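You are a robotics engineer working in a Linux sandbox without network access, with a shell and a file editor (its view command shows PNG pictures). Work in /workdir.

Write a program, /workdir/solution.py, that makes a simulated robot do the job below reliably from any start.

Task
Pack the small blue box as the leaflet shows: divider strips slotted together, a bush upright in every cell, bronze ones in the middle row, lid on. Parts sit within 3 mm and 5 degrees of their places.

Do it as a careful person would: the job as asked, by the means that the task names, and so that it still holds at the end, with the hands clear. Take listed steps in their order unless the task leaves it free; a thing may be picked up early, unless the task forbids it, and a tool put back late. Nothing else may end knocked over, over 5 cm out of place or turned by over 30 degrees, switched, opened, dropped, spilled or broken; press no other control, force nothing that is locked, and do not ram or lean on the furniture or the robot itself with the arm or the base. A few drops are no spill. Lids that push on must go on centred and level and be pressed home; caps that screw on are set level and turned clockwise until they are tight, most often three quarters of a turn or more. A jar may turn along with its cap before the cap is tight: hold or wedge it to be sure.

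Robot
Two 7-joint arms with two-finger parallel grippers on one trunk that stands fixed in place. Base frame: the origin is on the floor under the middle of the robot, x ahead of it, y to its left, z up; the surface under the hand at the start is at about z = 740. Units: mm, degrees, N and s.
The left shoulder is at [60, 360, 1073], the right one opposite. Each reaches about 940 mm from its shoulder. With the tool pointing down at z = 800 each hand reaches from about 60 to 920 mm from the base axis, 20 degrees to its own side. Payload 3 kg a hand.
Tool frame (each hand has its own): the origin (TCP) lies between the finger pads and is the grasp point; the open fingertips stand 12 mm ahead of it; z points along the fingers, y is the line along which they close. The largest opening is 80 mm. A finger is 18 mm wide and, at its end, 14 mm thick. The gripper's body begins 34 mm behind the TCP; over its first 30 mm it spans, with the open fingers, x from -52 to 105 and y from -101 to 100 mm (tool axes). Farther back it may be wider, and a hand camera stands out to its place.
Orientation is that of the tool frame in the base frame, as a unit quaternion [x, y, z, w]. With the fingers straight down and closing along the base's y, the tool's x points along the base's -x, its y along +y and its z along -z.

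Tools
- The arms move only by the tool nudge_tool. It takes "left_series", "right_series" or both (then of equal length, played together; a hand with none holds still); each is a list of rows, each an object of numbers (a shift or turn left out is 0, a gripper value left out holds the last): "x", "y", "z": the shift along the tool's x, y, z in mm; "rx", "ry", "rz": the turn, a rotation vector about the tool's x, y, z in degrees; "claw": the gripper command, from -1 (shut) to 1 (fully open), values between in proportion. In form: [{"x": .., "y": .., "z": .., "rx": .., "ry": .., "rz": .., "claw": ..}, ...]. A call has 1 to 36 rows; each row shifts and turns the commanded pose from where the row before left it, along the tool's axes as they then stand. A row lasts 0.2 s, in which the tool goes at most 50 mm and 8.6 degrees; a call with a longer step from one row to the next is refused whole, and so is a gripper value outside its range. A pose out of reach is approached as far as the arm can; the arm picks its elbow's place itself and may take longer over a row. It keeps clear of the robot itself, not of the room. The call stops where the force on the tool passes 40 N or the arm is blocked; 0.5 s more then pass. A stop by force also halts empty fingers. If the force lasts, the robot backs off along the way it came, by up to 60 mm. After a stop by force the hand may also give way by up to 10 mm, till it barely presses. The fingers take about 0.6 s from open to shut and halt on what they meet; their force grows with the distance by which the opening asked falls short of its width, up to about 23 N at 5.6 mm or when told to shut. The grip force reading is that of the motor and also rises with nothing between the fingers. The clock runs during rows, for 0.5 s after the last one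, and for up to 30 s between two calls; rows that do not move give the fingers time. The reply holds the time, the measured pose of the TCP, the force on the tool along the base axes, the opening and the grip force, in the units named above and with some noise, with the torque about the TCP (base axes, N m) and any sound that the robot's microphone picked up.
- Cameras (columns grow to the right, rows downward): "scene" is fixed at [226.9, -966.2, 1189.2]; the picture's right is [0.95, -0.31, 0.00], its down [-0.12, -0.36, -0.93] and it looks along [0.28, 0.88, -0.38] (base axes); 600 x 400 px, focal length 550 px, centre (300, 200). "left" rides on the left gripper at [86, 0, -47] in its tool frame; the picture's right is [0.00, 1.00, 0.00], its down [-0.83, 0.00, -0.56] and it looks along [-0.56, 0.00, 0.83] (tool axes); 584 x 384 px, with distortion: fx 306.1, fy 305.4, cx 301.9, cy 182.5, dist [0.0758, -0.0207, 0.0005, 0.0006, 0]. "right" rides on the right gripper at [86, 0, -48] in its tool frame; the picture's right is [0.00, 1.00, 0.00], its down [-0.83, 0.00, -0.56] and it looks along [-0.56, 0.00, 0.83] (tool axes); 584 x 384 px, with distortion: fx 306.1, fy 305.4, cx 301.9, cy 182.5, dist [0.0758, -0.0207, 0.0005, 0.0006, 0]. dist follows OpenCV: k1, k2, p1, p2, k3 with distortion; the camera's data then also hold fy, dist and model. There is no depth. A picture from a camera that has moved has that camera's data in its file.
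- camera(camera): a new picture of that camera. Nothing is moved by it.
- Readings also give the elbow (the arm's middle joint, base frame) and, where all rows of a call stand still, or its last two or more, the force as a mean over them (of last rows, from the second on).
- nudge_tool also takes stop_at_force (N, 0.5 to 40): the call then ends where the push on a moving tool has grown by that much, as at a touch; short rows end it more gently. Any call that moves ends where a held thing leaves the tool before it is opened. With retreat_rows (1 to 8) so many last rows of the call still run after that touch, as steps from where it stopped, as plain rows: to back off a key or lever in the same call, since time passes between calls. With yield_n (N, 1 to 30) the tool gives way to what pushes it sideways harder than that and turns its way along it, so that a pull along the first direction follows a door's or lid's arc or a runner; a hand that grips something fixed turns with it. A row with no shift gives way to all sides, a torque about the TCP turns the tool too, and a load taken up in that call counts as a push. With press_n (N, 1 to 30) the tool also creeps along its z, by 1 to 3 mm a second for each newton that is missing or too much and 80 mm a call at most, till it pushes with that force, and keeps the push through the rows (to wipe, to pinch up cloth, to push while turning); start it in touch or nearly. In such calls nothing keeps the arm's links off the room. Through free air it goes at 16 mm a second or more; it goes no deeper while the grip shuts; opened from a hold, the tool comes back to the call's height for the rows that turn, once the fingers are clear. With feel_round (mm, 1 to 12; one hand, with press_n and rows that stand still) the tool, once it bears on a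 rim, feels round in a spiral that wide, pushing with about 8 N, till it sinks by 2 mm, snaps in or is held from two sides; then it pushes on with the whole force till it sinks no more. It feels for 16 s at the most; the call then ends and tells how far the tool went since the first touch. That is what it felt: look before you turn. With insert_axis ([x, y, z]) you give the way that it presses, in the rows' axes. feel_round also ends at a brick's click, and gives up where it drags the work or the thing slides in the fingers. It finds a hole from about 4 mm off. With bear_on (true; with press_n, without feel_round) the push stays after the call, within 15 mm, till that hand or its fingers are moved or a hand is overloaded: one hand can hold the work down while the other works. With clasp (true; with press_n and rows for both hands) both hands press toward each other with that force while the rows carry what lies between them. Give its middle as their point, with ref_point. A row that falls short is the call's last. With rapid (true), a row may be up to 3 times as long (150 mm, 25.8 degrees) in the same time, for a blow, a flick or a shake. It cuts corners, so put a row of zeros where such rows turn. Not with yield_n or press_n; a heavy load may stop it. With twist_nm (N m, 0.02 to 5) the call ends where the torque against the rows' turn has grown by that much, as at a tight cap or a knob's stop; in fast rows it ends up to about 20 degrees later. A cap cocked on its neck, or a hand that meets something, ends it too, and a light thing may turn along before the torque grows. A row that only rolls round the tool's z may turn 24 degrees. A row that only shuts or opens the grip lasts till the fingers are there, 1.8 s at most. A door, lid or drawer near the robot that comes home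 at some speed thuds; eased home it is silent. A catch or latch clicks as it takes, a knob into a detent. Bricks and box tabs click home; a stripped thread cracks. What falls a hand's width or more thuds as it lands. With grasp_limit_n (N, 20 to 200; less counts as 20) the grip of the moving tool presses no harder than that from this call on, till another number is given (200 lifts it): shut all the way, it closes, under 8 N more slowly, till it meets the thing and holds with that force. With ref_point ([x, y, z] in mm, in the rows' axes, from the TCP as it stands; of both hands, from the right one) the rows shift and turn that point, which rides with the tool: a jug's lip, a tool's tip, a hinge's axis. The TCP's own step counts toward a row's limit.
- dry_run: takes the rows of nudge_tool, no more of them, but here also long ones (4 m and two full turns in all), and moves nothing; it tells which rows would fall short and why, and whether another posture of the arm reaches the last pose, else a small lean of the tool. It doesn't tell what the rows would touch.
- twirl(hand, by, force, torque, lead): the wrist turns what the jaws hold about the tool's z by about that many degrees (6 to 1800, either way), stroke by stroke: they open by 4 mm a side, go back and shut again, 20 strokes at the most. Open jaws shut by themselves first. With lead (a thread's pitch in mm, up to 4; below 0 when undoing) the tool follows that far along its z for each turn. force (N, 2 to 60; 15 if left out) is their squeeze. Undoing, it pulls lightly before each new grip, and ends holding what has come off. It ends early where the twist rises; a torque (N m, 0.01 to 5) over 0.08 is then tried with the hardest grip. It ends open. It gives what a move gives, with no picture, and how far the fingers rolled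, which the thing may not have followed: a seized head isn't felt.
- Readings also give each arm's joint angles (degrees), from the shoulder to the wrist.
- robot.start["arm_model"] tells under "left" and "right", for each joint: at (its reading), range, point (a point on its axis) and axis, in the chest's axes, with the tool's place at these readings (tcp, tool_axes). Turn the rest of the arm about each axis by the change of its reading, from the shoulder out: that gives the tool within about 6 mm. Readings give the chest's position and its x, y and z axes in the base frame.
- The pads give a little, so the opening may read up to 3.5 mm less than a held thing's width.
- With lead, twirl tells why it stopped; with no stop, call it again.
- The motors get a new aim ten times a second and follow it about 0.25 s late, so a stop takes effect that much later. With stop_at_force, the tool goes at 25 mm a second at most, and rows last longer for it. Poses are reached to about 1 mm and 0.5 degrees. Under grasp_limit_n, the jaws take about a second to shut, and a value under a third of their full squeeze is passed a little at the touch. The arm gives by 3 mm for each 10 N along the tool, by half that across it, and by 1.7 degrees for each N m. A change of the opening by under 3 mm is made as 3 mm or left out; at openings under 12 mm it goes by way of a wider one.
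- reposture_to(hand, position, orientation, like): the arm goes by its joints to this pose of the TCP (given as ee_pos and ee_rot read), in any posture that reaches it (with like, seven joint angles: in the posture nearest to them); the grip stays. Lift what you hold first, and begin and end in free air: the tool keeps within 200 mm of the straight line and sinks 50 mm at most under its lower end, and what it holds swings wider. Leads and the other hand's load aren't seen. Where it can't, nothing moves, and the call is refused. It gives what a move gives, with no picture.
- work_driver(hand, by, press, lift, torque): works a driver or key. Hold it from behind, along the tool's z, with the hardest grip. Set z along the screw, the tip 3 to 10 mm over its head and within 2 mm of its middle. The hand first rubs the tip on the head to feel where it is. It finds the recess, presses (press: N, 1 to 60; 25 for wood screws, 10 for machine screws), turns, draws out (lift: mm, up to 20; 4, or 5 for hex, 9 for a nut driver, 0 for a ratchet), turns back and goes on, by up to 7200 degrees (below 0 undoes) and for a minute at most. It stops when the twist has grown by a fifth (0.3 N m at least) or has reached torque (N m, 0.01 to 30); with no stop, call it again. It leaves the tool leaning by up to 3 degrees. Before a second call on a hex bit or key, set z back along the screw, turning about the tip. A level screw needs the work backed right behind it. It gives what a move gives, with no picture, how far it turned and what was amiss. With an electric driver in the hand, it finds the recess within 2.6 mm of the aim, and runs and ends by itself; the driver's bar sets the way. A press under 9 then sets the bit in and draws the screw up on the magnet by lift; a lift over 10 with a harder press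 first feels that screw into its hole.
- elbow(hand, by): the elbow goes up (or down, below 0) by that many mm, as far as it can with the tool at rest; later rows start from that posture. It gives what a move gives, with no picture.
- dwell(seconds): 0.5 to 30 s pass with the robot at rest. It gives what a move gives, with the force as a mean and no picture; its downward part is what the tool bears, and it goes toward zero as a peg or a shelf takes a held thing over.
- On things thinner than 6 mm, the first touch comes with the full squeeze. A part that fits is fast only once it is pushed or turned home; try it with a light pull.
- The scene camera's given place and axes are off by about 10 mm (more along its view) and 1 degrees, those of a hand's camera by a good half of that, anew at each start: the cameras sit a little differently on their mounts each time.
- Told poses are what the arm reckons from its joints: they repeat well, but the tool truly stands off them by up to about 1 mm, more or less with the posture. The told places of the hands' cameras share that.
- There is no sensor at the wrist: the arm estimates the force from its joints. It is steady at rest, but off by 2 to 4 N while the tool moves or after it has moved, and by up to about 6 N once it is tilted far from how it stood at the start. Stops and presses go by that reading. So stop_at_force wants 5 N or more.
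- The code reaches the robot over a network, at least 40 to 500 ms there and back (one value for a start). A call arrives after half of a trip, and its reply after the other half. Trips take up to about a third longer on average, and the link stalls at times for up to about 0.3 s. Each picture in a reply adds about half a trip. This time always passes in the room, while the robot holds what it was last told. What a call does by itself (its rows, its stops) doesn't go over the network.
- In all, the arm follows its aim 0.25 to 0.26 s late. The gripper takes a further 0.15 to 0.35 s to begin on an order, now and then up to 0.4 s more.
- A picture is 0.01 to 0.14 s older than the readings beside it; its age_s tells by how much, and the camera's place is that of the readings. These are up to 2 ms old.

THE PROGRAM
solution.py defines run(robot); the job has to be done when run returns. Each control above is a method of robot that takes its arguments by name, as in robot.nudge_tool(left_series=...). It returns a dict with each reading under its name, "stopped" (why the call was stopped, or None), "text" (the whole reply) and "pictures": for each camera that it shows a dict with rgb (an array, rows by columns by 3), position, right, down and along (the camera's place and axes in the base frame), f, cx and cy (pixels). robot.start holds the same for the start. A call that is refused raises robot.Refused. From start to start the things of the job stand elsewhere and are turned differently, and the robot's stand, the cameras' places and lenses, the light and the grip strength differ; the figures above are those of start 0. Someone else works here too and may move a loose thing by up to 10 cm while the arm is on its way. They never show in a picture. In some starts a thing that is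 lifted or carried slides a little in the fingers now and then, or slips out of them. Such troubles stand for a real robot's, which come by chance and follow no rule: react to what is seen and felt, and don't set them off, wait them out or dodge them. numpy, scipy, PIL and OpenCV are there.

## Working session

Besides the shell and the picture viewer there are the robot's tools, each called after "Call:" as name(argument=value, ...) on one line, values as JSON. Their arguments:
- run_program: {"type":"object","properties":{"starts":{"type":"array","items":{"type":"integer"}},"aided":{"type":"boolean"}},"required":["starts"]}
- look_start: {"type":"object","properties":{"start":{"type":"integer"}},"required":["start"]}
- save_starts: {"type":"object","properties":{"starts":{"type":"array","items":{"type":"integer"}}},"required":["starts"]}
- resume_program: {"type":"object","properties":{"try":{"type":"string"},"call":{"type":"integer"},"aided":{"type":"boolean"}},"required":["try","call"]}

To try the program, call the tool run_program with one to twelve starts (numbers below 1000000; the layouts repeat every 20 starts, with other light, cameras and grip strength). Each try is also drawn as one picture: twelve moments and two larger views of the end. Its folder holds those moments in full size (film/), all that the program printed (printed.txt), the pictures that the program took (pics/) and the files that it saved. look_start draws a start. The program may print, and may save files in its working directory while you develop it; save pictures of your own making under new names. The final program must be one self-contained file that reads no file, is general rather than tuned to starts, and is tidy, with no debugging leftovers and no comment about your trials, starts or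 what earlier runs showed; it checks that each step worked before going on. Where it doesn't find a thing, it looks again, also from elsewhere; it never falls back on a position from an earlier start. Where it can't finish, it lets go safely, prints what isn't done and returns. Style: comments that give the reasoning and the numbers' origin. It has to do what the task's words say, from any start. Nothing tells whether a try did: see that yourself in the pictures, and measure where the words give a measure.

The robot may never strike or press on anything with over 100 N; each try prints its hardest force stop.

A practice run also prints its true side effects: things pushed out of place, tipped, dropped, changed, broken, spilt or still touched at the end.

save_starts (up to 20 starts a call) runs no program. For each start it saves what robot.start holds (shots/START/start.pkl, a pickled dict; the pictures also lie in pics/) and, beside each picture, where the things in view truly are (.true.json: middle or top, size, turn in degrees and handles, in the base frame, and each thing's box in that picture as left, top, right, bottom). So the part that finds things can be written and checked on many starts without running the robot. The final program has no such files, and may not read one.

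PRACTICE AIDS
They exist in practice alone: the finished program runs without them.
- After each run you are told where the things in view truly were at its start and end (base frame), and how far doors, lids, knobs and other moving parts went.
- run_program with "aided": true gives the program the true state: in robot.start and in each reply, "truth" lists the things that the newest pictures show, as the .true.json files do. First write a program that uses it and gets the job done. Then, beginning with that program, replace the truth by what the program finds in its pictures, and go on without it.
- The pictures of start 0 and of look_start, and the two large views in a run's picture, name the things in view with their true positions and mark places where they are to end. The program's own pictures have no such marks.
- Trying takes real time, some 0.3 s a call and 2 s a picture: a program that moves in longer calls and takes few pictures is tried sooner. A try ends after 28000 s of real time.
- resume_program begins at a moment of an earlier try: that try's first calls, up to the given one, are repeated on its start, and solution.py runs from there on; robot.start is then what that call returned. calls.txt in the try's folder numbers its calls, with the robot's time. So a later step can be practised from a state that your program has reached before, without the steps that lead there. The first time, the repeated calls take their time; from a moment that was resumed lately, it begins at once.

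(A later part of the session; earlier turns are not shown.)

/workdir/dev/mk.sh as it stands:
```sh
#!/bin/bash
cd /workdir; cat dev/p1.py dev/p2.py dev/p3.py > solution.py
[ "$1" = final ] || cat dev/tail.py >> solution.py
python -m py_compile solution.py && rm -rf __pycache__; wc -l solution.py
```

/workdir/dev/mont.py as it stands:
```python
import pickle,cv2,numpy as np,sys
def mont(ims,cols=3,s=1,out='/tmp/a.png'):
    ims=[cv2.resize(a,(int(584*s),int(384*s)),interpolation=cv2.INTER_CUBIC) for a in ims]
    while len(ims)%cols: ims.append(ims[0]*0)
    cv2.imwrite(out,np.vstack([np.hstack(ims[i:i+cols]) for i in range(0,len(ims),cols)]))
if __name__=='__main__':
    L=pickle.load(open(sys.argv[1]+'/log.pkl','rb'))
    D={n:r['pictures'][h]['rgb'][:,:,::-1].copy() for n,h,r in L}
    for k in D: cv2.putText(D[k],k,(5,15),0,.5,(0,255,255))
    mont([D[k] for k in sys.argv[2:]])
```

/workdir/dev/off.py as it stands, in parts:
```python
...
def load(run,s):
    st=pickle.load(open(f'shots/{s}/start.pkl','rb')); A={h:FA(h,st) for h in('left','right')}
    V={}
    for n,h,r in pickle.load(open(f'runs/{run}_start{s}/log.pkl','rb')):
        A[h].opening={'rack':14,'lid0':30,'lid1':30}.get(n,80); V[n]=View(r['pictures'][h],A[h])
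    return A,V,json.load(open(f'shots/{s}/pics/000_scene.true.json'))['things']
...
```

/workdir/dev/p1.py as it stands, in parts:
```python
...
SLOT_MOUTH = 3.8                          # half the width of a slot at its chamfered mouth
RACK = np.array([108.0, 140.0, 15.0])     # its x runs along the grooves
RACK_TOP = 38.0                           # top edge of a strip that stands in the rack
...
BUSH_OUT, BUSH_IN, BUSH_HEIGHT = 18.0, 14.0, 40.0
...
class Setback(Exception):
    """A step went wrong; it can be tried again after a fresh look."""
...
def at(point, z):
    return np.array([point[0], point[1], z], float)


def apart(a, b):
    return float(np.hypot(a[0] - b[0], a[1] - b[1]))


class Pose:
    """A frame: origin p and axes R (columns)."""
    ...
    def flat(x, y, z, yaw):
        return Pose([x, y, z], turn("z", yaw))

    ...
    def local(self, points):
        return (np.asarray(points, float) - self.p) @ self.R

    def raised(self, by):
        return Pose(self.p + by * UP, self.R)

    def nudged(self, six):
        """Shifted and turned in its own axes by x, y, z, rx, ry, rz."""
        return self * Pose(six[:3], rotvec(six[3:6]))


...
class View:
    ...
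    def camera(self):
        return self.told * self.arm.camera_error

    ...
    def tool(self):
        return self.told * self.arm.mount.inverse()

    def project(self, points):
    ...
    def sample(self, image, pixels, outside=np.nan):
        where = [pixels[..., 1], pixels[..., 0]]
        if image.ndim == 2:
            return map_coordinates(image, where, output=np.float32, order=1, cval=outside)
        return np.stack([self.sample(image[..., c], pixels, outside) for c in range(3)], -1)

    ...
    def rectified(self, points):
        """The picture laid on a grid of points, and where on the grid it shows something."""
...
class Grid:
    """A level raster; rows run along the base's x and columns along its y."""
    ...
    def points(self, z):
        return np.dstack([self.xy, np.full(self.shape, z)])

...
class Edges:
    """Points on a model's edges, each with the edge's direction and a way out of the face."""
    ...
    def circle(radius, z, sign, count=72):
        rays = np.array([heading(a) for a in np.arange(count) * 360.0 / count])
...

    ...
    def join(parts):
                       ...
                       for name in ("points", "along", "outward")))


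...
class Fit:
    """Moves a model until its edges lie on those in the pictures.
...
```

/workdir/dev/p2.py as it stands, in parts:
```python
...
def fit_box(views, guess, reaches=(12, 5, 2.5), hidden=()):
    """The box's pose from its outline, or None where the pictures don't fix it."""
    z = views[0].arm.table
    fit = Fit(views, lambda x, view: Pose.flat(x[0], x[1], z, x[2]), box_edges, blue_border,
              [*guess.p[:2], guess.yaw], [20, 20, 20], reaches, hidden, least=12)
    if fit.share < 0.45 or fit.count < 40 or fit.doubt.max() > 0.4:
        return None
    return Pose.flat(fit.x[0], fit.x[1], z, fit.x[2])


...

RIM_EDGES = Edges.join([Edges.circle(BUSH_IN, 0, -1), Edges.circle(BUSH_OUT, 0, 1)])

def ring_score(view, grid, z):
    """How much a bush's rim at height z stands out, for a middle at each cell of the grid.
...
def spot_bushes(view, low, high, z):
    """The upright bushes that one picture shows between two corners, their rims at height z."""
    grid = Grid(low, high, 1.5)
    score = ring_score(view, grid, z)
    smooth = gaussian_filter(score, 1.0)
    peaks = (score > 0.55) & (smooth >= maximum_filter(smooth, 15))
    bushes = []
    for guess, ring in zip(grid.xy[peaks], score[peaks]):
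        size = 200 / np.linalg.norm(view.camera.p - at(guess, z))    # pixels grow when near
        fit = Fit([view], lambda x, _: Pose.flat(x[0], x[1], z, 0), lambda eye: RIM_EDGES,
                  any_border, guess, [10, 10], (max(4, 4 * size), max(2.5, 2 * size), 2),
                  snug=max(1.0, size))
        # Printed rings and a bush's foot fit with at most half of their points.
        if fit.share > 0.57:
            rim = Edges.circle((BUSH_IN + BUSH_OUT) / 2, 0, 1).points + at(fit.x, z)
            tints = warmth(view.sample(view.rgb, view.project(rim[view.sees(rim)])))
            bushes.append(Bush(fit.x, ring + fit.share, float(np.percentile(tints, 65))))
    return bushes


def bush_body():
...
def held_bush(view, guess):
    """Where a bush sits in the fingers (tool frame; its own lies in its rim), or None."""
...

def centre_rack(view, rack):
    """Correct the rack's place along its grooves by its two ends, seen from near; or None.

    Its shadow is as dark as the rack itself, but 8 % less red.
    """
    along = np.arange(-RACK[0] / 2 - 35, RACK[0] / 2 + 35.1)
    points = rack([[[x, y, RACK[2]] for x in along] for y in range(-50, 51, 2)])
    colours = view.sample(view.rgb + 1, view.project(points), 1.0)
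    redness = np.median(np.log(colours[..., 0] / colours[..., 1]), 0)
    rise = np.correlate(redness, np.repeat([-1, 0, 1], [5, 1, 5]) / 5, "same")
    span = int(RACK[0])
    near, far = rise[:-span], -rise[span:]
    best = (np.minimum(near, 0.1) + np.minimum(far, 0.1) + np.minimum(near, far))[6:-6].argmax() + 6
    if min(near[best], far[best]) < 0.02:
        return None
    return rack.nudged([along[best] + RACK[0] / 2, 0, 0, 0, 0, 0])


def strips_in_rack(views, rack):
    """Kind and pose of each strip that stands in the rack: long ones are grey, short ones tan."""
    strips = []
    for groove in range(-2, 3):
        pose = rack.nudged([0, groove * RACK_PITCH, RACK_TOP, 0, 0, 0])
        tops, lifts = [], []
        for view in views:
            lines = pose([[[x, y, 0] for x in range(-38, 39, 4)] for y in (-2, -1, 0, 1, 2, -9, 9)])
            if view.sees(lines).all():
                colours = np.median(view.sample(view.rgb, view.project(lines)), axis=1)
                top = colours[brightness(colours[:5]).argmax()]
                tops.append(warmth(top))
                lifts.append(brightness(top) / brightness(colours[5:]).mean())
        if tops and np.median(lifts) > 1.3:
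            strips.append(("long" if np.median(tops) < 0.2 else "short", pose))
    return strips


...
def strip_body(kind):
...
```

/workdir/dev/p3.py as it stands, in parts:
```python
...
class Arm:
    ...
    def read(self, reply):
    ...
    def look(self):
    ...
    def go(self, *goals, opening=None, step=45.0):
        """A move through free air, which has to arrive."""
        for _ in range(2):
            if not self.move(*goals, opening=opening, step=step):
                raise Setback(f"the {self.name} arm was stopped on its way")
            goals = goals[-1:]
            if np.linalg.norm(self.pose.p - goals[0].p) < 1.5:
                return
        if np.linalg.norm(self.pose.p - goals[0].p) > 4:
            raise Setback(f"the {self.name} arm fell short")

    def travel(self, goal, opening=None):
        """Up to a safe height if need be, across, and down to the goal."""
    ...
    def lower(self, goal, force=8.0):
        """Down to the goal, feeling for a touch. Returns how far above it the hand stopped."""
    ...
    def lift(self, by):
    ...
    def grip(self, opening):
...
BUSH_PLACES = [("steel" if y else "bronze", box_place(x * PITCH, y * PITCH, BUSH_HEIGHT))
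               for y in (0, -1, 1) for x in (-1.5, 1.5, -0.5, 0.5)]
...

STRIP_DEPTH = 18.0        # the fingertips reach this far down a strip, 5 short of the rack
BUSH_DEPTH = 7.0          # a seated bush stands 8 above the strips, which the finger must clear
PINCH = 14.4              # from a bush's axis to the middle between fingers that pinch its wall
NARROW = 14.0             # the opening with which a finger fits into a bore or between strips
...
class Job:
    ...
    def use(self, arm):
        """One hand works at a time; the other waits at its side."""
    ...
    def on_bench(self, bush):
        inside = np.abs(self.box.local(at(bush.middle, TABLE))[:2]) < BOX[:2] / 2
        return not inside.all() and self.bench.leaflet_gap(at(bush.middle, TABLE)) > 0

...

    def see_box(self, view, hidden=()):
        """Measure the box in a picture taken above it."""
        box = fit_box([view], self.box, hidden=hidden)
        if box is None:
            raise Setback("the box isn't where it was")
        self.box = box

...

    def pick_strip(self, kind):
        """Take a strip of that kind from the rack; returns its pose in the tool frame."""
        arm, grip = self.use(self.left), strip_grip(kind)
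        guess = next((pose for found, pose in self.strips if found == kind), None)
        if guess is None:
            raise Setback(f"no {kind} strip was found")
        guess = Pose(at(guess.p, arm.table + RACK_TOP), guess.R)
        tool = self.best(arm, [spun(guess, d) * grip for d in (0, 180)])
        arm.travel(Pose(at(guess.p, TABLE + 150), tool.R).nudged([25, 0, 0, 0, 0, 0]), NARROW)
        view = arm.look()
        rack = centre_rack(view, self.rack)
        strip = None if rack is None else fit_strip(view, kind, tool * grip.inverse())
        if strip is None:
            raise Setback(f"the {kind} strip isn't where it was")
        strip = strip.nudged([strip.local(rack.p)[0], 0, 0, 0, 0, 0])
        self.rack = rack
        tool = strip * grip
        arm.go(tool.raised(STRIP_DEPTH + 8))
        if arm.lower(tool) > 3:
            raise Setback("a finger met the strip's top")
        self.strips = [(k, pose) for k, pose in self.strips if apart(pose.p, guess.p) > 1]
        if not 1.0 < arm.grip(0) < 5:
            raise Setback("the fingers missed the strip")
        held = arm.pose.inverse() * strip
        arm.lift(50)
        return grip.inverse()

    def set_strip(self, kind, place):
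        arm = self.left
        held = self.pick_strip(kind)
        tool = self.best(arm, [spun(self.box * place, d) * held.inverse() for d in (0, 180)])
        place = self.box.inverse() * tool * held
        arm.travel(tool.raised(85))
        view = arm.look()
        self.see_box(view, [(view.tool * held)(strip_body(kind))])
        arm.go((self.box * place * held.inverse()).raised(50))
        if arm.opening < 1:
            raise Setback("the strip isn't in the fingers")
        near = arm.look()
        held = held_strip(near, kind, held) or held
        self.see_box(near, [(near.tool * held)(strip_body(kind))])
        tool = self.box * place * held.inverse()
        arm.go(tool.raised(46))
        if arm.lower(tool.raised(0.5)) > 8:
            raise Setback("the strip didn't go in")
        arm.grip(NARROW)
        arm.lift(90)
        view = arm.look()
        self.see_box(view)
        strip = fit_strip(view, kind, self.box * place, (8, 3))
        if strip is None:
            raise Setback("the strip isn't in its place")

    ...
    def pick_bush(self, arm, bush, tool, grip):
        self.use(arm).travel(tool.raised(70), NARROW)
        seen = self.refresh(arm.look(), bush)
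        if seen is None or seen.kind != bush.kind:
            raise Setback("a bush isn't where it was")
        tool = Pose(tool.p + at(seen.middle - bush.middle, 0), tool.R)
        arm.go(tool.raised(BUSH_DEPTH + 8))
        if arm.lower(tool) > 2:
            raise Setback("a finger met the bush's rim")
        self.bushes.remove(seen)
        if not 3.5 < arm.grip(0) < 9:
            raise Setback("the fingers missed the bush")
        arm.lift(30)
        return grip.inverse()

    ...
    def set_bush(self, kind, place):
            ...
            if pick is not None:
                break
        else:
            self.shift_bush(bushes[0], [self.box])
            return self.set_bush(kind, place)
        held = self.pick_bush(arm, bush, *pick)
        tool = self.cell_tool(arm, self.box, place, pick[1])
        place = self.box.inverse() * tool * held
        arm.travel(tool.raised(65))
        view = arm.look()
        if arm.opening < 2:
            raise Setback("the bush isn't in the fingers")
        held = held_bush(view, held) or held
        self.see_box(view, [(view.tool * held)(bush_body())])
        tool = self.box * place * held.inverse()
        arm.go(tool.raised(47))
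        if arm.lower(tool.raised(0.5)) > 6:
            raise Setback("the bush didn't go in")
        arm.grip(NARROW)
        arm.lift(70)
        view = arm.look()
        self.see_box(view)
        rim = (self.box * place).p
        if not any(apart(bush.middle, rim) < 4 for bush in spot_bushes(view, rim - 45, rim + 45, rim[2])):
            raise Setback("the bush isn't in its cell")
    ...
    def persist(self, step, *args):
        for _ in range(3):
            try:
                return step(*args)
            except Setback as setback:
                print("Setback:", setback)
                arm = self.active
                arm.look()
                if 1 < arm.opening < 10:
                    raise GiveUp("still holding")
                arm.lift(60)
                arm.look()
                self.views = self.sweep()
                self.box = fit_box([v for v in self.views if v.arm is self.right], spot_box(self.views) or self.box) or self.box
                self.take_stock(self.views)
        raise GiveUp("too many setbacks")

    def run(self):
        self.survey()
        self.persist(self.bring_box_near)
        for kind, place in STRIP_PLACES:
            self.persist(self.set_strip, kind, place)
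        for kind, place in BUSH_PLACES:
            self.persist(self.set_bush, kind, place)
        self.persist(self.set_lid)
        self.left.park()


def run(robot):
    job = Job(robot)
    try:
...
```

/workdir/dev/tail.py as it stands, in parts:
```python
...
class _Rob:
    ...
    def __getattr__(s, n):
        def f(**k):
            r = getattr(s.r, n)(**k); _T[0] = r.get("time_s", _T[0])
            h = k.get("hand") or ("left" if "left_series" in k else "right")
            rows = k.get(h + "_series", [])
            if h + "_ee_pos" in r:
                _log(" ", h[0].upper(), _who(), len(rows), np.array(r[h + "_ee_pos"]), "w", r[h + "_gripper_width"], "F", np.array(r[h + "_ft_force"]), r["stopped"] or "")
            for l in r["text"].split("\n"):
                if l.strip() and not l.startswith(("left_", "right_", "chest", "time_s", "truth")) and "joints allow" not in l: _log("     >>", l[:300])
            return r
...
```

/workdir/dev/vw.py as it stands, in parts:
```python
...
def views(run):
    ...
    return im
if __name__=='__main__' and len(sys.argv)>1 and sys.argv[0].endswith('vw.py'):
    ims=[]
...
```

```bash
cd /workdir && cat > dev/t12.py <<'E'
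import pickle,numpy as np,collections
rows=pickle.load(open('/tmp/rows.pkl','rb'))
print(collections.Counter(r[8] for r in rows))
for w in('swee','pick','set_'):
    fa=sorted([r for r in rows if r[2]==w and r[5]>7],key=lambda r:-r[4]); print(w,len(fa),np.histogram([r[4] for r in fa],np.arange(.4,1.06,.05))[0])
    print([(r[0][-1],r[1],r[3].round().astype(int).tolist(),round(float(r[4]),2),round(r[5])) for r in fa if .55<r[4]<.9][:25])
E
python dev/t12.py; python - <<'E'
exec(open('/workdir/dev/vw.py').read().replace("sys.argv)>1","sys.argv)>9"))
v=views('007_start1')[132]; print([(t['name'][:7],t['centre']) for t in v.truth])
E
```

```text
Counter({16: 2805})
swee 1576 [348 310 299 205 169  81  48   8   2   4   5  14  83]
[('0', 87, [587, -52], 0.88, 44), ('0', 93, [586, 86], 0.88, 43), ('0', 135, [587, -52], 0.88, 44), ('0', 141, [585, 87], 0.88, 43), ('5', 11, [553, -277], 0.83, 10), ('5', 9, [890, -335], 0.82, 10), ('5', 10, [772, -450], 0.79, 10), ('1', 45, [594, -91], 0.79, 171), ('5', 1, [674, -109], 0.78, 83), ('3', 60, [742, -19], 0.77, 176), ('3', 54, [746, -91], 0.77, 169), ('3', 87, [745, -49], 0.77, 77), ('2', 8, [727, 34], 0.76, 217), ('0', 54, [595, -65], 0.76, 53), ('3', 2, [841, -28], 0.75, 192), ('3', 54, [740, 42], 0.75, 182), ('3', 60, [644, 37], 0.74, 92), ('0', 111, [493, 27], 0.74, 35), ('3', 54, [640, -111], 0.74, 93), ('3', 114, [631, 37], 0.74, 53), ('4', 54, [652, -369], 0.74, 33), ('4', 7, [651, -369], 0.74, 34), ('3', 69, [640, -114], 0.74, 97), ('3', 114, [737, 41], 0.74, 56), ('2', 2, [728, 37], 0.74, 220)]
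pick 66 [25 12  8  9  3  1  0  0  1  0  0  1  6]
[('3', 121, [566, -84], 0.83, 73), ('2', 52, [611, -51], 0.67, 53), ('1', 55, [695, -150], 0.64, 86), ('2', 52, [608, -92], 0.63, 51), ('3', 121, [643, -56], 0.61, 45), ('0', 43, [644, -457], 0.6, 31), ('3', 49, [715, 39], 0.59, 157), ('3', 49, [684, 38], 0.58, 127), ('3', 19, [753, -183], 0.58, 103), ('1', 58, [691, -336], 0.56, 31), ('3', 64, [656, -260], 0.56, 34), ('0', 67, [596, 41], 0.56, 55), ('0', 67, [596, 73], 0.56, 54), ('3', 49, [642, 35], 0.55, 88)]
set_ 466 [71 83 89 81 71 30 14  8  2  2  2  4  9]
[('0', 99, [586, 85], 0.88, 43), ('1', 93, [468, -138], 0.88, 46), ('2', 57, [792, 86], 0.83, 133), ('2', 42, [632, -53], 0.83, 54), ('0', 102, [489, 52], 0.79, 31), ('0', 81, [589, -51], 0.78, 43), ('3', 81, [661, -113], 0.78, 32), ('3', 102, [656, -59], 0.76, 31), ('2', 54, [697, -60], 0.76, 33), ('2', 84, [615, -6], 0.76, 43), ('2', 57, [718, -12], 0.75, 53), ('1', 93, [558, -71], 0.75, 30), ('1', 69, [539, -93], 0.74, 34), ('0', 45, [551, 39], 0.74, 42), ('3', 102, [653, -17], 0.74, 54), ('3', 123, [721, -18], 0.74, 37), ('2', 63, [624, -54], 0.74, 40), ('2', 48, [712, -67], 0.73, 49), ('1', 63, [502, -108], 0.73, 34), ('2', 42, [710, -109], 0.72, 52), ('0', 66, [575, 72], 0.72, 33), ('3', 120, [720, -54], 0.71, 33), ('3', 120, [633, -25], 0.71, 52), ('2', 81, [631, -21], 0.71, 37), ('2', 42, [627, -104], 0.7, 32)]
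[('small t', [507.0, -69.0, 763.0]), ('long di', [516.0, -90.0, 760.0]), ('long di', [498.0, -49.0, 760.0]), ('short d', [507.0, -70.0, 760.0]), ('short d', [467.0, -87.0, 760.0]), ('short d', [547.0, -51.0, 760.0]), ('steel b', [550.0, -1.0, 764.0]), ('steel b', [587.0, -82.0, 764.0]), ('steel b', [547.0, -101.0, 764.0]), ('steel b', [644.0, -275.0, 758.0]), ('bronze ', [528.0, -61.0, 764.0]), ('bronze ', [487.0, -77.0, 764.0]), ('bronze ', [447.0, -97.0, 764.0]), ('bronze ', [569.0, -43.0, 764.0]), ('steel b', [470.0, -38.0, 764.0]), ('steel b', [430.0, -55.0, 764.0])]
```

```bash
cd /workdir && cat > dev/t13.py <<'E'
exec(open('dev/vw.py').read())
import collections
def lighter_inside(steps,inside,outside): return -steps.max(-1) if 0 else -steps.mean(-1)
INNER=lambda r: Edges.circle(r,0,-1)
def m_cur(v,g,z):
    size=200/np.linalg.norm(v.camera.p-at(g,z))
    f=Fit([v],lambda x,_:Pose.flat(x[0],x[1],z,0),lambda e:RIM_EDGES,any_border,g,[10,10],(max(4,4*size),max(2.5,2*size),2),snug=max(1.,size)); return f.x
def m_in(v,g,z):
    size=200/np.linalg.norm(v.camera.p-at(g,z))
    f=Fit([v],lambda x,_:Pose([x[0],x[1],z],np.diag([1+x[2]/14,1+x[2]/14,1])),lambda e:INNER(14.3),darker_outside,[*g,0],[10,10,.5],(max(4,4*size),max(2.5,2*size)),snug=max(1.,size)); return f.x[:2]
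def m_cen(v,g,z):
    G=Grid(g-26,g+26.1,.5); im,seen=v.rectified(G.points(z)); im=np.log(im.mean(-1)+10)
    a=np.radians(np.arange(0,360,5)); 
    def sc(c):
        def ring(r):
            q=[(c[0]+r*np.cos(a)-G.low[0])/.5,(c[1]+r*np.sin(a)-G.low[1])/.5]; return map_coordinates(im,q,order=1)
        rim=np.mean([ring(r) for r in(14.5,15.25,16,16.75,17.5)],0); 
        return (np.tanh((rim-np.mean([ring(r) for r in(12.5,13.3)],0))/1.)+np.tanh(np.abs(rim-np.mean([ring(r) for r in(18.7,19.5)],0))/1.)).mean()
    from scipy.optimize import minimize
    return minimize(lambda c:-sc(c),g,method='Nelder-Mead',options=dict(xatol=.05,fatol=1e-3,initial_simplex=[g,g+[1,0],g+[0,1]])).x
D=collections.defaultdict(list); E=collections.defaultdict(list)
for r in sys.argv[1:]:
    for v in views(r):
        if not v.who.startswith(('set_bush','pick_bush')) or v.opening<10: continue
        inbox=v.who.startswith('set_'); z=v.arm.table+40+3.5*inbox
        T=v.truth[0]; box=fit_box([v],Pose.flat(*T['centre'],T['yaw'])) if inbox else None
        if inbox and box is None: continue
        c=v.tool.p[:2]; G=Grid(c-70,c+70,1.5); sc=ring_score(v,G,z); sm=gaussian_filter(sc,1.); pk=(sc>.85)&(sm>=maximum_filter(sm,15))
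        for g in G.xy[pk]:
            t=min([t for t in v.truth if 'bush' in t['name']],key=lambda t:apart(t['centre'],g))
            if apart(t['centre'],g)>5 or (t['centre'][2]>762)!=inbox: continue
            for n,m in(('cur',m_cur),('in',m_in),('cen',m_cen)):
                x=m(v,g,z)
                if inbox: D[n,r,tuple(np.round(box.local(at(x,0))[:2]/22))].append(box.local(at(x,0))[:2])
                else: E[n,r].append(np.r_[x-t['centre'][:2],(at(x-t['centre'][:2],0)@v.tool.R)[:2]])
for n in('cur','in','cen'):
    e=np.vstack([np.array(a)-np.mean(a,0) for k,a in D.items() if k[0]==n and len(a)>2]); b=np.vstack([np.array(a)-np.r_[np.mean(a,0)[:2],0,0] for k,a in E.items() if k[0]==n])
    print(n,len(e),e.std(0),np.abs(e).max(),len(b),b.std(0),b.mean(0),np.abs(b).max(0))
E
time python dev/t13.py 007_start{0,1,2,3}
```

```text
cur 64 [0.39 0.29] 1.0897631528039255 43 [0.76 0.57 0.64 0.71] [0.   0.   0.84 0.01] [1.68 1.28 2.17 1.79]
in 64 [0.39 0.33] 0.9045492312693653 43 [0.74 0.57 0.62 0.64] [-0.    0.    0.78 -0.02] [1.62 1.3  1.97 1.77]
cen 64 [0.33 0.28] 0.7970822076459321 43 [0.78 0.62 0.58 0.63] [-0.   -0.    0.96 -0.  ] [1.72 1.28 2.04 1.63]
real	0m11.441s
user	0m11.419s
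sys	0m0.140s
```

```bash
cd /workdir && python - <<'E'
s=open('/workdir/dev/p2.py').read()
s=s.replace('''RIM_EDGES = Edges.join([Edges.circle(BUSH_IN, 0, -1), Edges.circle(BUSH_OUT, 0, 1)])''','''# The rim is chamfered by a millimetre, so its edges lie that much under its top.
RIM_EDGES = Edges.join([Edges.circle(BUSH_IN, -1, -1), Edges.circle(BUSH_OUT, -1, 1)])''')
open('/workdir/dev/p2.py','w').write(s)
E
cat >> dev/t13.py <<'E'
for r in sys.argv[1:]: print([(np.mean(a,0)-22*np.array(k[2])).round(1).tolist() for k,a in D.items() if k[0]=='cur' and k[1]==r])
E
python dev/t13.py 007_start{0,1,2,3}
cat > dev/t14.py <<'E'
exec(open('dev/vw.py').read())
for r in sys.argv[1:]:
    o=[];S=[]
    for v in views(r):
        if not v.who.startswith(('set_bush','set_strip')): continue
        T=v.truth[0]; g=Pose.flat(*T['centre'],T['yaw']); z=v.arm.table
        hid=[]
        if v.opening<10:
            t=max(v.truth,key=lambda t:t['centre'][2])
            hid=[Pose.flat(*t['centre'],0).raised(20)(bush_body())] if 'bush' in t['name'] else [Pose.flat(*t['centre'],t['yaw']).raised(16)(strip_body(t['name'].split()[0]))]
        f=Fit([v],lambda x,view:Pose.flat(x[0],x[1],z,x[2]),box_edges,blue_border,[*(g.p[:2]+[1,-1]),g.yaw],[20,20,20],(12,5,2.5),hid,least=6)
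        e=(at(f.x[:2]-g.p[:2],0)@v.tool.R)[:2]
        S.append((v.who[4]=='s',v.tool.p[2]<830,*e,f.share,f.count,f.doubt.max(),v.i))
    S=np.array(S)
    for a,b in((1,0),(1,1),(0,0)):
        m=S[(S[:,0]==a)&(S[:,1]==b)]
        if len(m): print(r,a,b,len(m),'mean',m[:,2:4].mean(0),'std',m[:,2:4].std(0),'max',np.abs(m[:,2:4]).max(0),'share',np.sort(m[:,4])[:3],m[:,5].min(),m[:,6].max().round(2))
E
python dev/t14.py 007_start{0,1,2,3,5}
```

```text
cur 64 [0.32 0.39] 1.2236075297923321 43 [0.54 0.42 0.63 0.67] [ 0.   -0.    0.15  0.06] [1.3  1.04 1.52 1.7 ]
in 64 [0.39 0.33] 0.9045492312693653 43 [0.74 0.57 0.62 0.64] [-0.    0.    0.78 -0.02] [1.62 1.3  1.97 1.77]
cen 64 [0.33 0.28] 0.7970822076459321 43 [0.78 0.62 0.58 0.63] [-0.   -0.    0.96 -0.  ] [1.72 1.28 2.04 1.63]
[[0.4, -0.8], [-1.2, 0.5], [-0.4, -0.2], [-0.7, -1.1], [1.1, 1.2], [-0.7, 1.2], [0.6, -0.4], [-0.8, 0.4], [1.0, -0.3]]
[[-0.0, -0.7], [1.5, -1.1], [0.5, 1.0], [0.6, -0.5], [1.7, 0.6], [1.5, -0.7], [1.3, 0.3], [1.0, 0.1], [2.1, -0.8]]
[[1.1, -1.4], [-0.4, -0.2], [1.7, 0.2], [-2.0, -0.7], [0.6, 2.1], [1.0, 1.2], [1.3, 1.2], [1.6, -1.9], [0.1, 0.5], [0.4, 0.6]]
[[1.8, 0.6], [0.2, -0.2], [0.2, -1.1], [-1.6, -1.7]]
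007_start0 1 0 10 mean [-0.24 -0.48] std [0.36 0.35] max [0.8  1.02] share [0.76 0.84 0.92] 146.0 0.11
007_start0 1 1 5 mean [-0.33 -0.59] std [0.33 0.38] max [0.82 1.18] share [0.66 0.79 0.86] 99.0 0.08
007_start0 0 0 22 mean [-0.34 -0.01] std [0.56 0.42] max [1.19 1.04] share [0.4  0.46 0.54] 46.0 0.35
007_start1 1 0 10 mean [-0.41 -0.49] std [0.96 0.32] max [1.67 1.06] share [0.83 0.84 0.89] 136.0 0.32
007_start1 1 1 5 mean [-0.22 -0.49] std [0.64 0.21] max [1.17 0.79] share [0.66 0.66 0.76] 86.0 0.15
007_start1 0 0 22 mean [-0.05 -0.2 ] std [0.27 0.31] max [0.55 0.79] share [0.67 0.74 0.79] 88.0 0.3
007_start2 1 0 10 mean [ 0.69 -0.4 ] std [0.23 0.84] max [1.06 1.27] share [0.75 0.77 0.77] 153.0 0.31
007_start2 1 1 5 mean [ 2.09 -0.54] std [2.57 0.72] max [7.14 1.44] share [0.56 0.7  0.8 ] 90.0 8.61
007_start2 0 0 22 mean [ 0.37 -0.25] std [0.61 0.66] max [1.   1.18] share [0.81 0.95 0.97] 92.0 0.25
007_start3 1 0 10 mean [0.72 0.41] std [0.47 0.6 ] max [1.34 1.33] share [0.77 0.79 0.8 ] 147.0 0.14
007_start3 1 1 5 mean [1.57 0.59] std [1.42 0.61] max [4.36 1.54] share [0.54 0.71 0.72] 86.0 0.21
007_start3 0 0 11 mean [0.17 0.33] std [0.32 0.37] max [0.7  0.86] share [0.38 0.44 0.51] 50.0 0.15
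007_start5 1 0 3 mean [-1.33 -0.57] std [0.9  0.42] max [2.12 1.17] share [0.99 0.99 1.  ] 141.0 0.33
007_start5 1 1 2 mean [21.72 -0.62] std [3.49 0.34] max [25.21  0.96] share [0.83 0.85] 92.0 14.15
```

```bash
cd /workdir && cat > dev/t15.py <<'E'
exec(open('dev/vw.py').read())
for r in sys.argv[1:]:
    V=views(r); o=[]
    for a,b in zip(V,V[1:]):
        for p,q in zip(a.truth,b.truth):
            d=apart(p['centre'],q['centre'])
            if d>6 and p['name']==q['name'] and abs(p['centre'][2]-q['centre'][2])<3 and p['centre'][2]<770: o.append('%d>%d %s %s>%s %d %s'%(a.i,b.i,p['name'][:8],p['centre'][:2],q['centre'][:2],d,a.who[:9]))
    print(r,*o,sep='\n   ')
E
python dev/t15.py 006_start{0,1,5} 007_start{0,1,2,3,4,5}
cat > dev/t16.py <<'E'
exec(open('dev/vw.py').read())
for r in sys.argv[1:]:
  o=[]
  for v in views(r):
    if not v.who.startswith('pick_strip'): continue
    if not o: T=v.truth[5]; rack=Pose.flat(*T['centre'][:2],740,T['yaw'])
    along=np.arange(-90,90.1); P=rack([[[x,y,15] for x in along] for y in range(-50,51,2)])
    c=v.sample(v.rgb+1,v.project(P),1.); s=''
    for f in (np.log(c[...,0]/c[...,1]),-np.log(c.sum(-1))):
        rise=np.correlate(np.median(f,0),np.repeat([-1,0,1],[3,1,3])/3,'same'); a=rise[20:55].argmax()+20; b=(-rise[125:160]).argmax()+125
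        s+='(%d %.2f %d %.2f)'%(along[a],rise[a],along[b],-rise[b])
    o.append(s)
  print(r,*o[::2])
E
python dev/t16.py 007_start{0,1,2,3,4,5}
```

```text
006_start0
006_start1
006_start5
007_start0
   82>83 steel bu [687.0, -236.0]>[629.0, -136.0] 115 pick_bush
007_start1
   39>40 bronze b [703.0, -23.0]>[764.0, -98.0] 96 set_strip
   76>77 steel bu [642.0, -268.0]>[644.0, -275.0] 7 pick_bush
   115>116 steel bu [487.0, -508.0]>[511.0, -374.0] 136 pick_bush
007_start2
   64>65 steel bu [829.0, -349.0]>[789.0, -360.0] 41 pick_bush
007_start3
   19>20 steel bu [666.0, -105.0]>[553.0, -160.0] 125 pick_bush
   20>21 small tr [790.0, -103.0]>[685.0, -43.0] 120 look_at<b
   64>65 bronze b [617.0, -201.0]>[607.0, -205.0] 10 pick_bush
007_start4
   20>21 small tr [699.0, -56.0]>[693.0, -43.0] 14 look_at<b
007_start5
007_start0 (-57 0.09 56 0.06)(-58 0.29 56 0.30) (-57 0.11 56 0.09)(-58 0.32 57 0.44) (-57 0.12 56 0.10)(-58 0.34 56 0.26)
007_start1 (-57 0.09 55 0.06)(-58 0.21 55 0.27) (-57 0.09 55 0.07)(-58 0.24 55 0.34) (-57 0.09 55 0.06)(-59 0.34 55 0.26)
007_start2 (-59 0.11 54 0.09)(-60 0.36 55 0.31) (-59 0.11 55 0.09)(-59 0.36 55 0.53) (-59 0.12 54 0.09)(-60 0.40 55 0.25)
007_start3 (-59 0.10 55 0.07)(-60 0.30 55 0.25) (-59 0.10 55 0.07)(-60 0.31 55 0.39) (-59 0.10 54 0.08)(-60 0.37 55 0.21)
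007_start4 (-59 0.11 56 0.09)(-60 0.35 56 0.32) (-58 0.11 56 0.09)(-60 0.35 56 0.34)
007_start5 (-70 0.12 55 0.08)(-60 0.22 56 0.26)
```

```bash
cd /workdir && python - <<'E'
s=open('/workdir/dev/p1.py').read()
s=s.replace("RACK = np.array([108.0,","RACK = np.array([111.0,")
open('/workdir/dev/p1.py','w').write(s)
s=open('/workdir/dev/p2.py').read()
a=s.index("def centre_rack"); b=s.index("def strips_in_rack")
s=s[:a]+'''def centre_rack(view, rack):
    """Correct the rack's place along its grooves by its two ends, seen from near; or None.

    It is darker than the bench and, unlike a shadow, redder. At the end nearer to the camera
    the end face shows too, so the far end is the one to go by.
    """
    if (rack.p - view.camera.p) @ rack.R[:, 0] < 0:
        rack = rack.nudged([0, 0, 0, 0, 0, 180])
    along = np.arange(-RACK[0] / 2 - 35, RACK[0] / 2 + 35.1)
    points = rack([[[x, y, RACK[2]] for x in along] for y in range(-50, 51, 2)])
    red, green, _ = np.log(view.sample(view.rgb + 1, view.project(points), 1.0)).T
    rise = np.correlate(np.median(3 * (red - green) - green, 1), [-1, -1, -1, 0, 1, 1, 1], "same")
    span = int(RACK[0]) + 2
    near, far = np.minimum(maximum_filter(rise, 7)[:-span], 1.2), -rise[span:]
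    best = (near * far * (far > 0))[4:-4].argmax() + 4
    if min(near[best], far[best]) < 0.4:
        return None
    return rack.nudged([along[best + span] - RACK[0] / 2, 0, 0, 0, 0, 0])


'''+s[b:]
s=s.replace("[20, 20, 20], reaches, hidden, least=12)\n    if fit.share < 0.45 or","[20, 20, 20], reaches, hidden)\n    if fit.share < 0.35 or")
s=s.replace('''        # Printed rings and a bush's foot fit with at most half of their points.
        if fit.share > 0.57:''','''        # A rim in full view scores over 0.9 and other things under 0.8; between them, a rim
        # that is partly hidden still fits well where it shows.
        if ring > 0.85 or (ring > 0.7 and fit.share > 0.62):''')
s=s.replace("peaks = (score > 0.55)","peaks = (score > 0.7)")
open('/workdir/dev/p2.py','w').write(s)
s=open('/workdir/dev/p3.py').read()
s=s.replace("STRIP_DEPTH = 18.0 ","STRIP_DEPTH = 20.0 ").replace("5 short of the rack","3 short of the rack")
s=s.replace("BUSH_DEPTH = 7.0          # a seated bush stands 8 above the strips, which the finger must clear","BUSH_DEPTH = 19.0         # as deep as the fingertip goes into the bore, in case it slides\nBUSH_DROP = BUSH_DEPTH - 6.5    # a seated bush stands 8 above the strips, which stop the finger")
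s=s.replace('''        arm.travel(tool.raised(65))
        view = arm.look()''','''        arm.travel(tool.raised(75))
        view = arm.look()''')
s=s.replace("        held = held_bush(view, held) or held\n","        held_bush(view, held)\n")
s=s.replace('''        arm.go(tool.raised(47))
        if arm.lower(tool.raised(0.5)) > 6:''','''        arm.go(tool.raised(58))
        if arm.lower(tool.raised(BUSH_DROP)) > 6:''')
s=s.replace("self.use(arm).travel(tool.raised(70), NARROW)","self.use(arm).travel(tool.raised(80), NARROW)")
s=s.replace('''        if not 3.5 < arm.grip(0) < 9:
            raise Setback("the fingers missed the bush")
        arm.lift(30)''','''        if not 3.5 < arm.grip(0) < 12:
            raise Setback("the fingers missed the bush")
        arm.lift(30)''')
s=s.replace('''        self.see_box(near, [(near.tool * held)(strip_body(kind))])
''','''        self.see_box(view, near, hidden=[(v.tool * held)(strip_body(kind)) for v in (view, near)])
''')
s=s.replace('''    def see_box(self, view, hidden=()):
        """Measure the box in a picture taken above it."""
        box = fit_box([view], self.box, hidden=hidden)''','''    def see_box(self, *views, hidden=()):
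        """Measure the box in pictures taken above it."""
        box = fit_box(views, self.box, hidden=hidden)''')
s=s.replace("self.see_box(view, [(","self.see_box(view, hidden=[(")
s=s.replace('''        return not inside.all() and''','''        return not inside.all() and apart(bush.middle, self.rack.p) > 95 and''')
s=s.replace('''        for kind, place in BUSH_PLACES:
            self.persist(self.set_bush, kind, place)
''','''        for kind, place in BUSH_PLACES:
            if any(b.kind == kind for b in self.bushes):
                try:
                    self.persist(self.set_bush, kind, place)
                except GiveUp:
                    if 1 < self.right.opening < 12:
                        raise
''')
s=s.replace("for _ in range(3):\n            try:\n                return step","for _ in range(2):\n            try:\n                return step")
open('/workdir/dev/p3.py','w').write(s)
s=open('/workdir/dev/tail.py').read()
s=s.replace('''r["stopped"] or "")''','''"q", np.round(r[h + "_joint angles"]).astype(int), "STOP" if r["stopped"] else "")''')
open('/workdir/dev/tail.py','w').write(s)
E
cat > dev/t16.py <<'E'
exec(open('dev/vw.py').read())
for r in sys.argv[1:]:
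  o=[]
  for v in views(r):
    if not v.who.startswith('pick_strip'): continue
    if not o: T=v.truth[5]; rack=Pose.flat(*T['centre'][:2],740,T['yaw'])
    q=centre_rack(v,rack.nudged([14,0,0,0,0,0])); o.append(q and round(rack.local(q.p)[0],1))
  print(r,*o)
E
python dev/t16.py 007_start{0,1,2,3,4,5}; dev/mk.sh
```

```text
007_start0 1.0 1.0 1.0 1.0 1.0
007_start1 0.0 0.0 -1.0 -1.0 0.0
007_start2 -1.0 -1.0 -1.0 -1.0 -1.0
007_start3 -1.0 -1.0 0.0 -1.0 -1.0
007_start4 0.0 1.0 0.0
007_start5 0.0 -1.0
1415 solution.py
```

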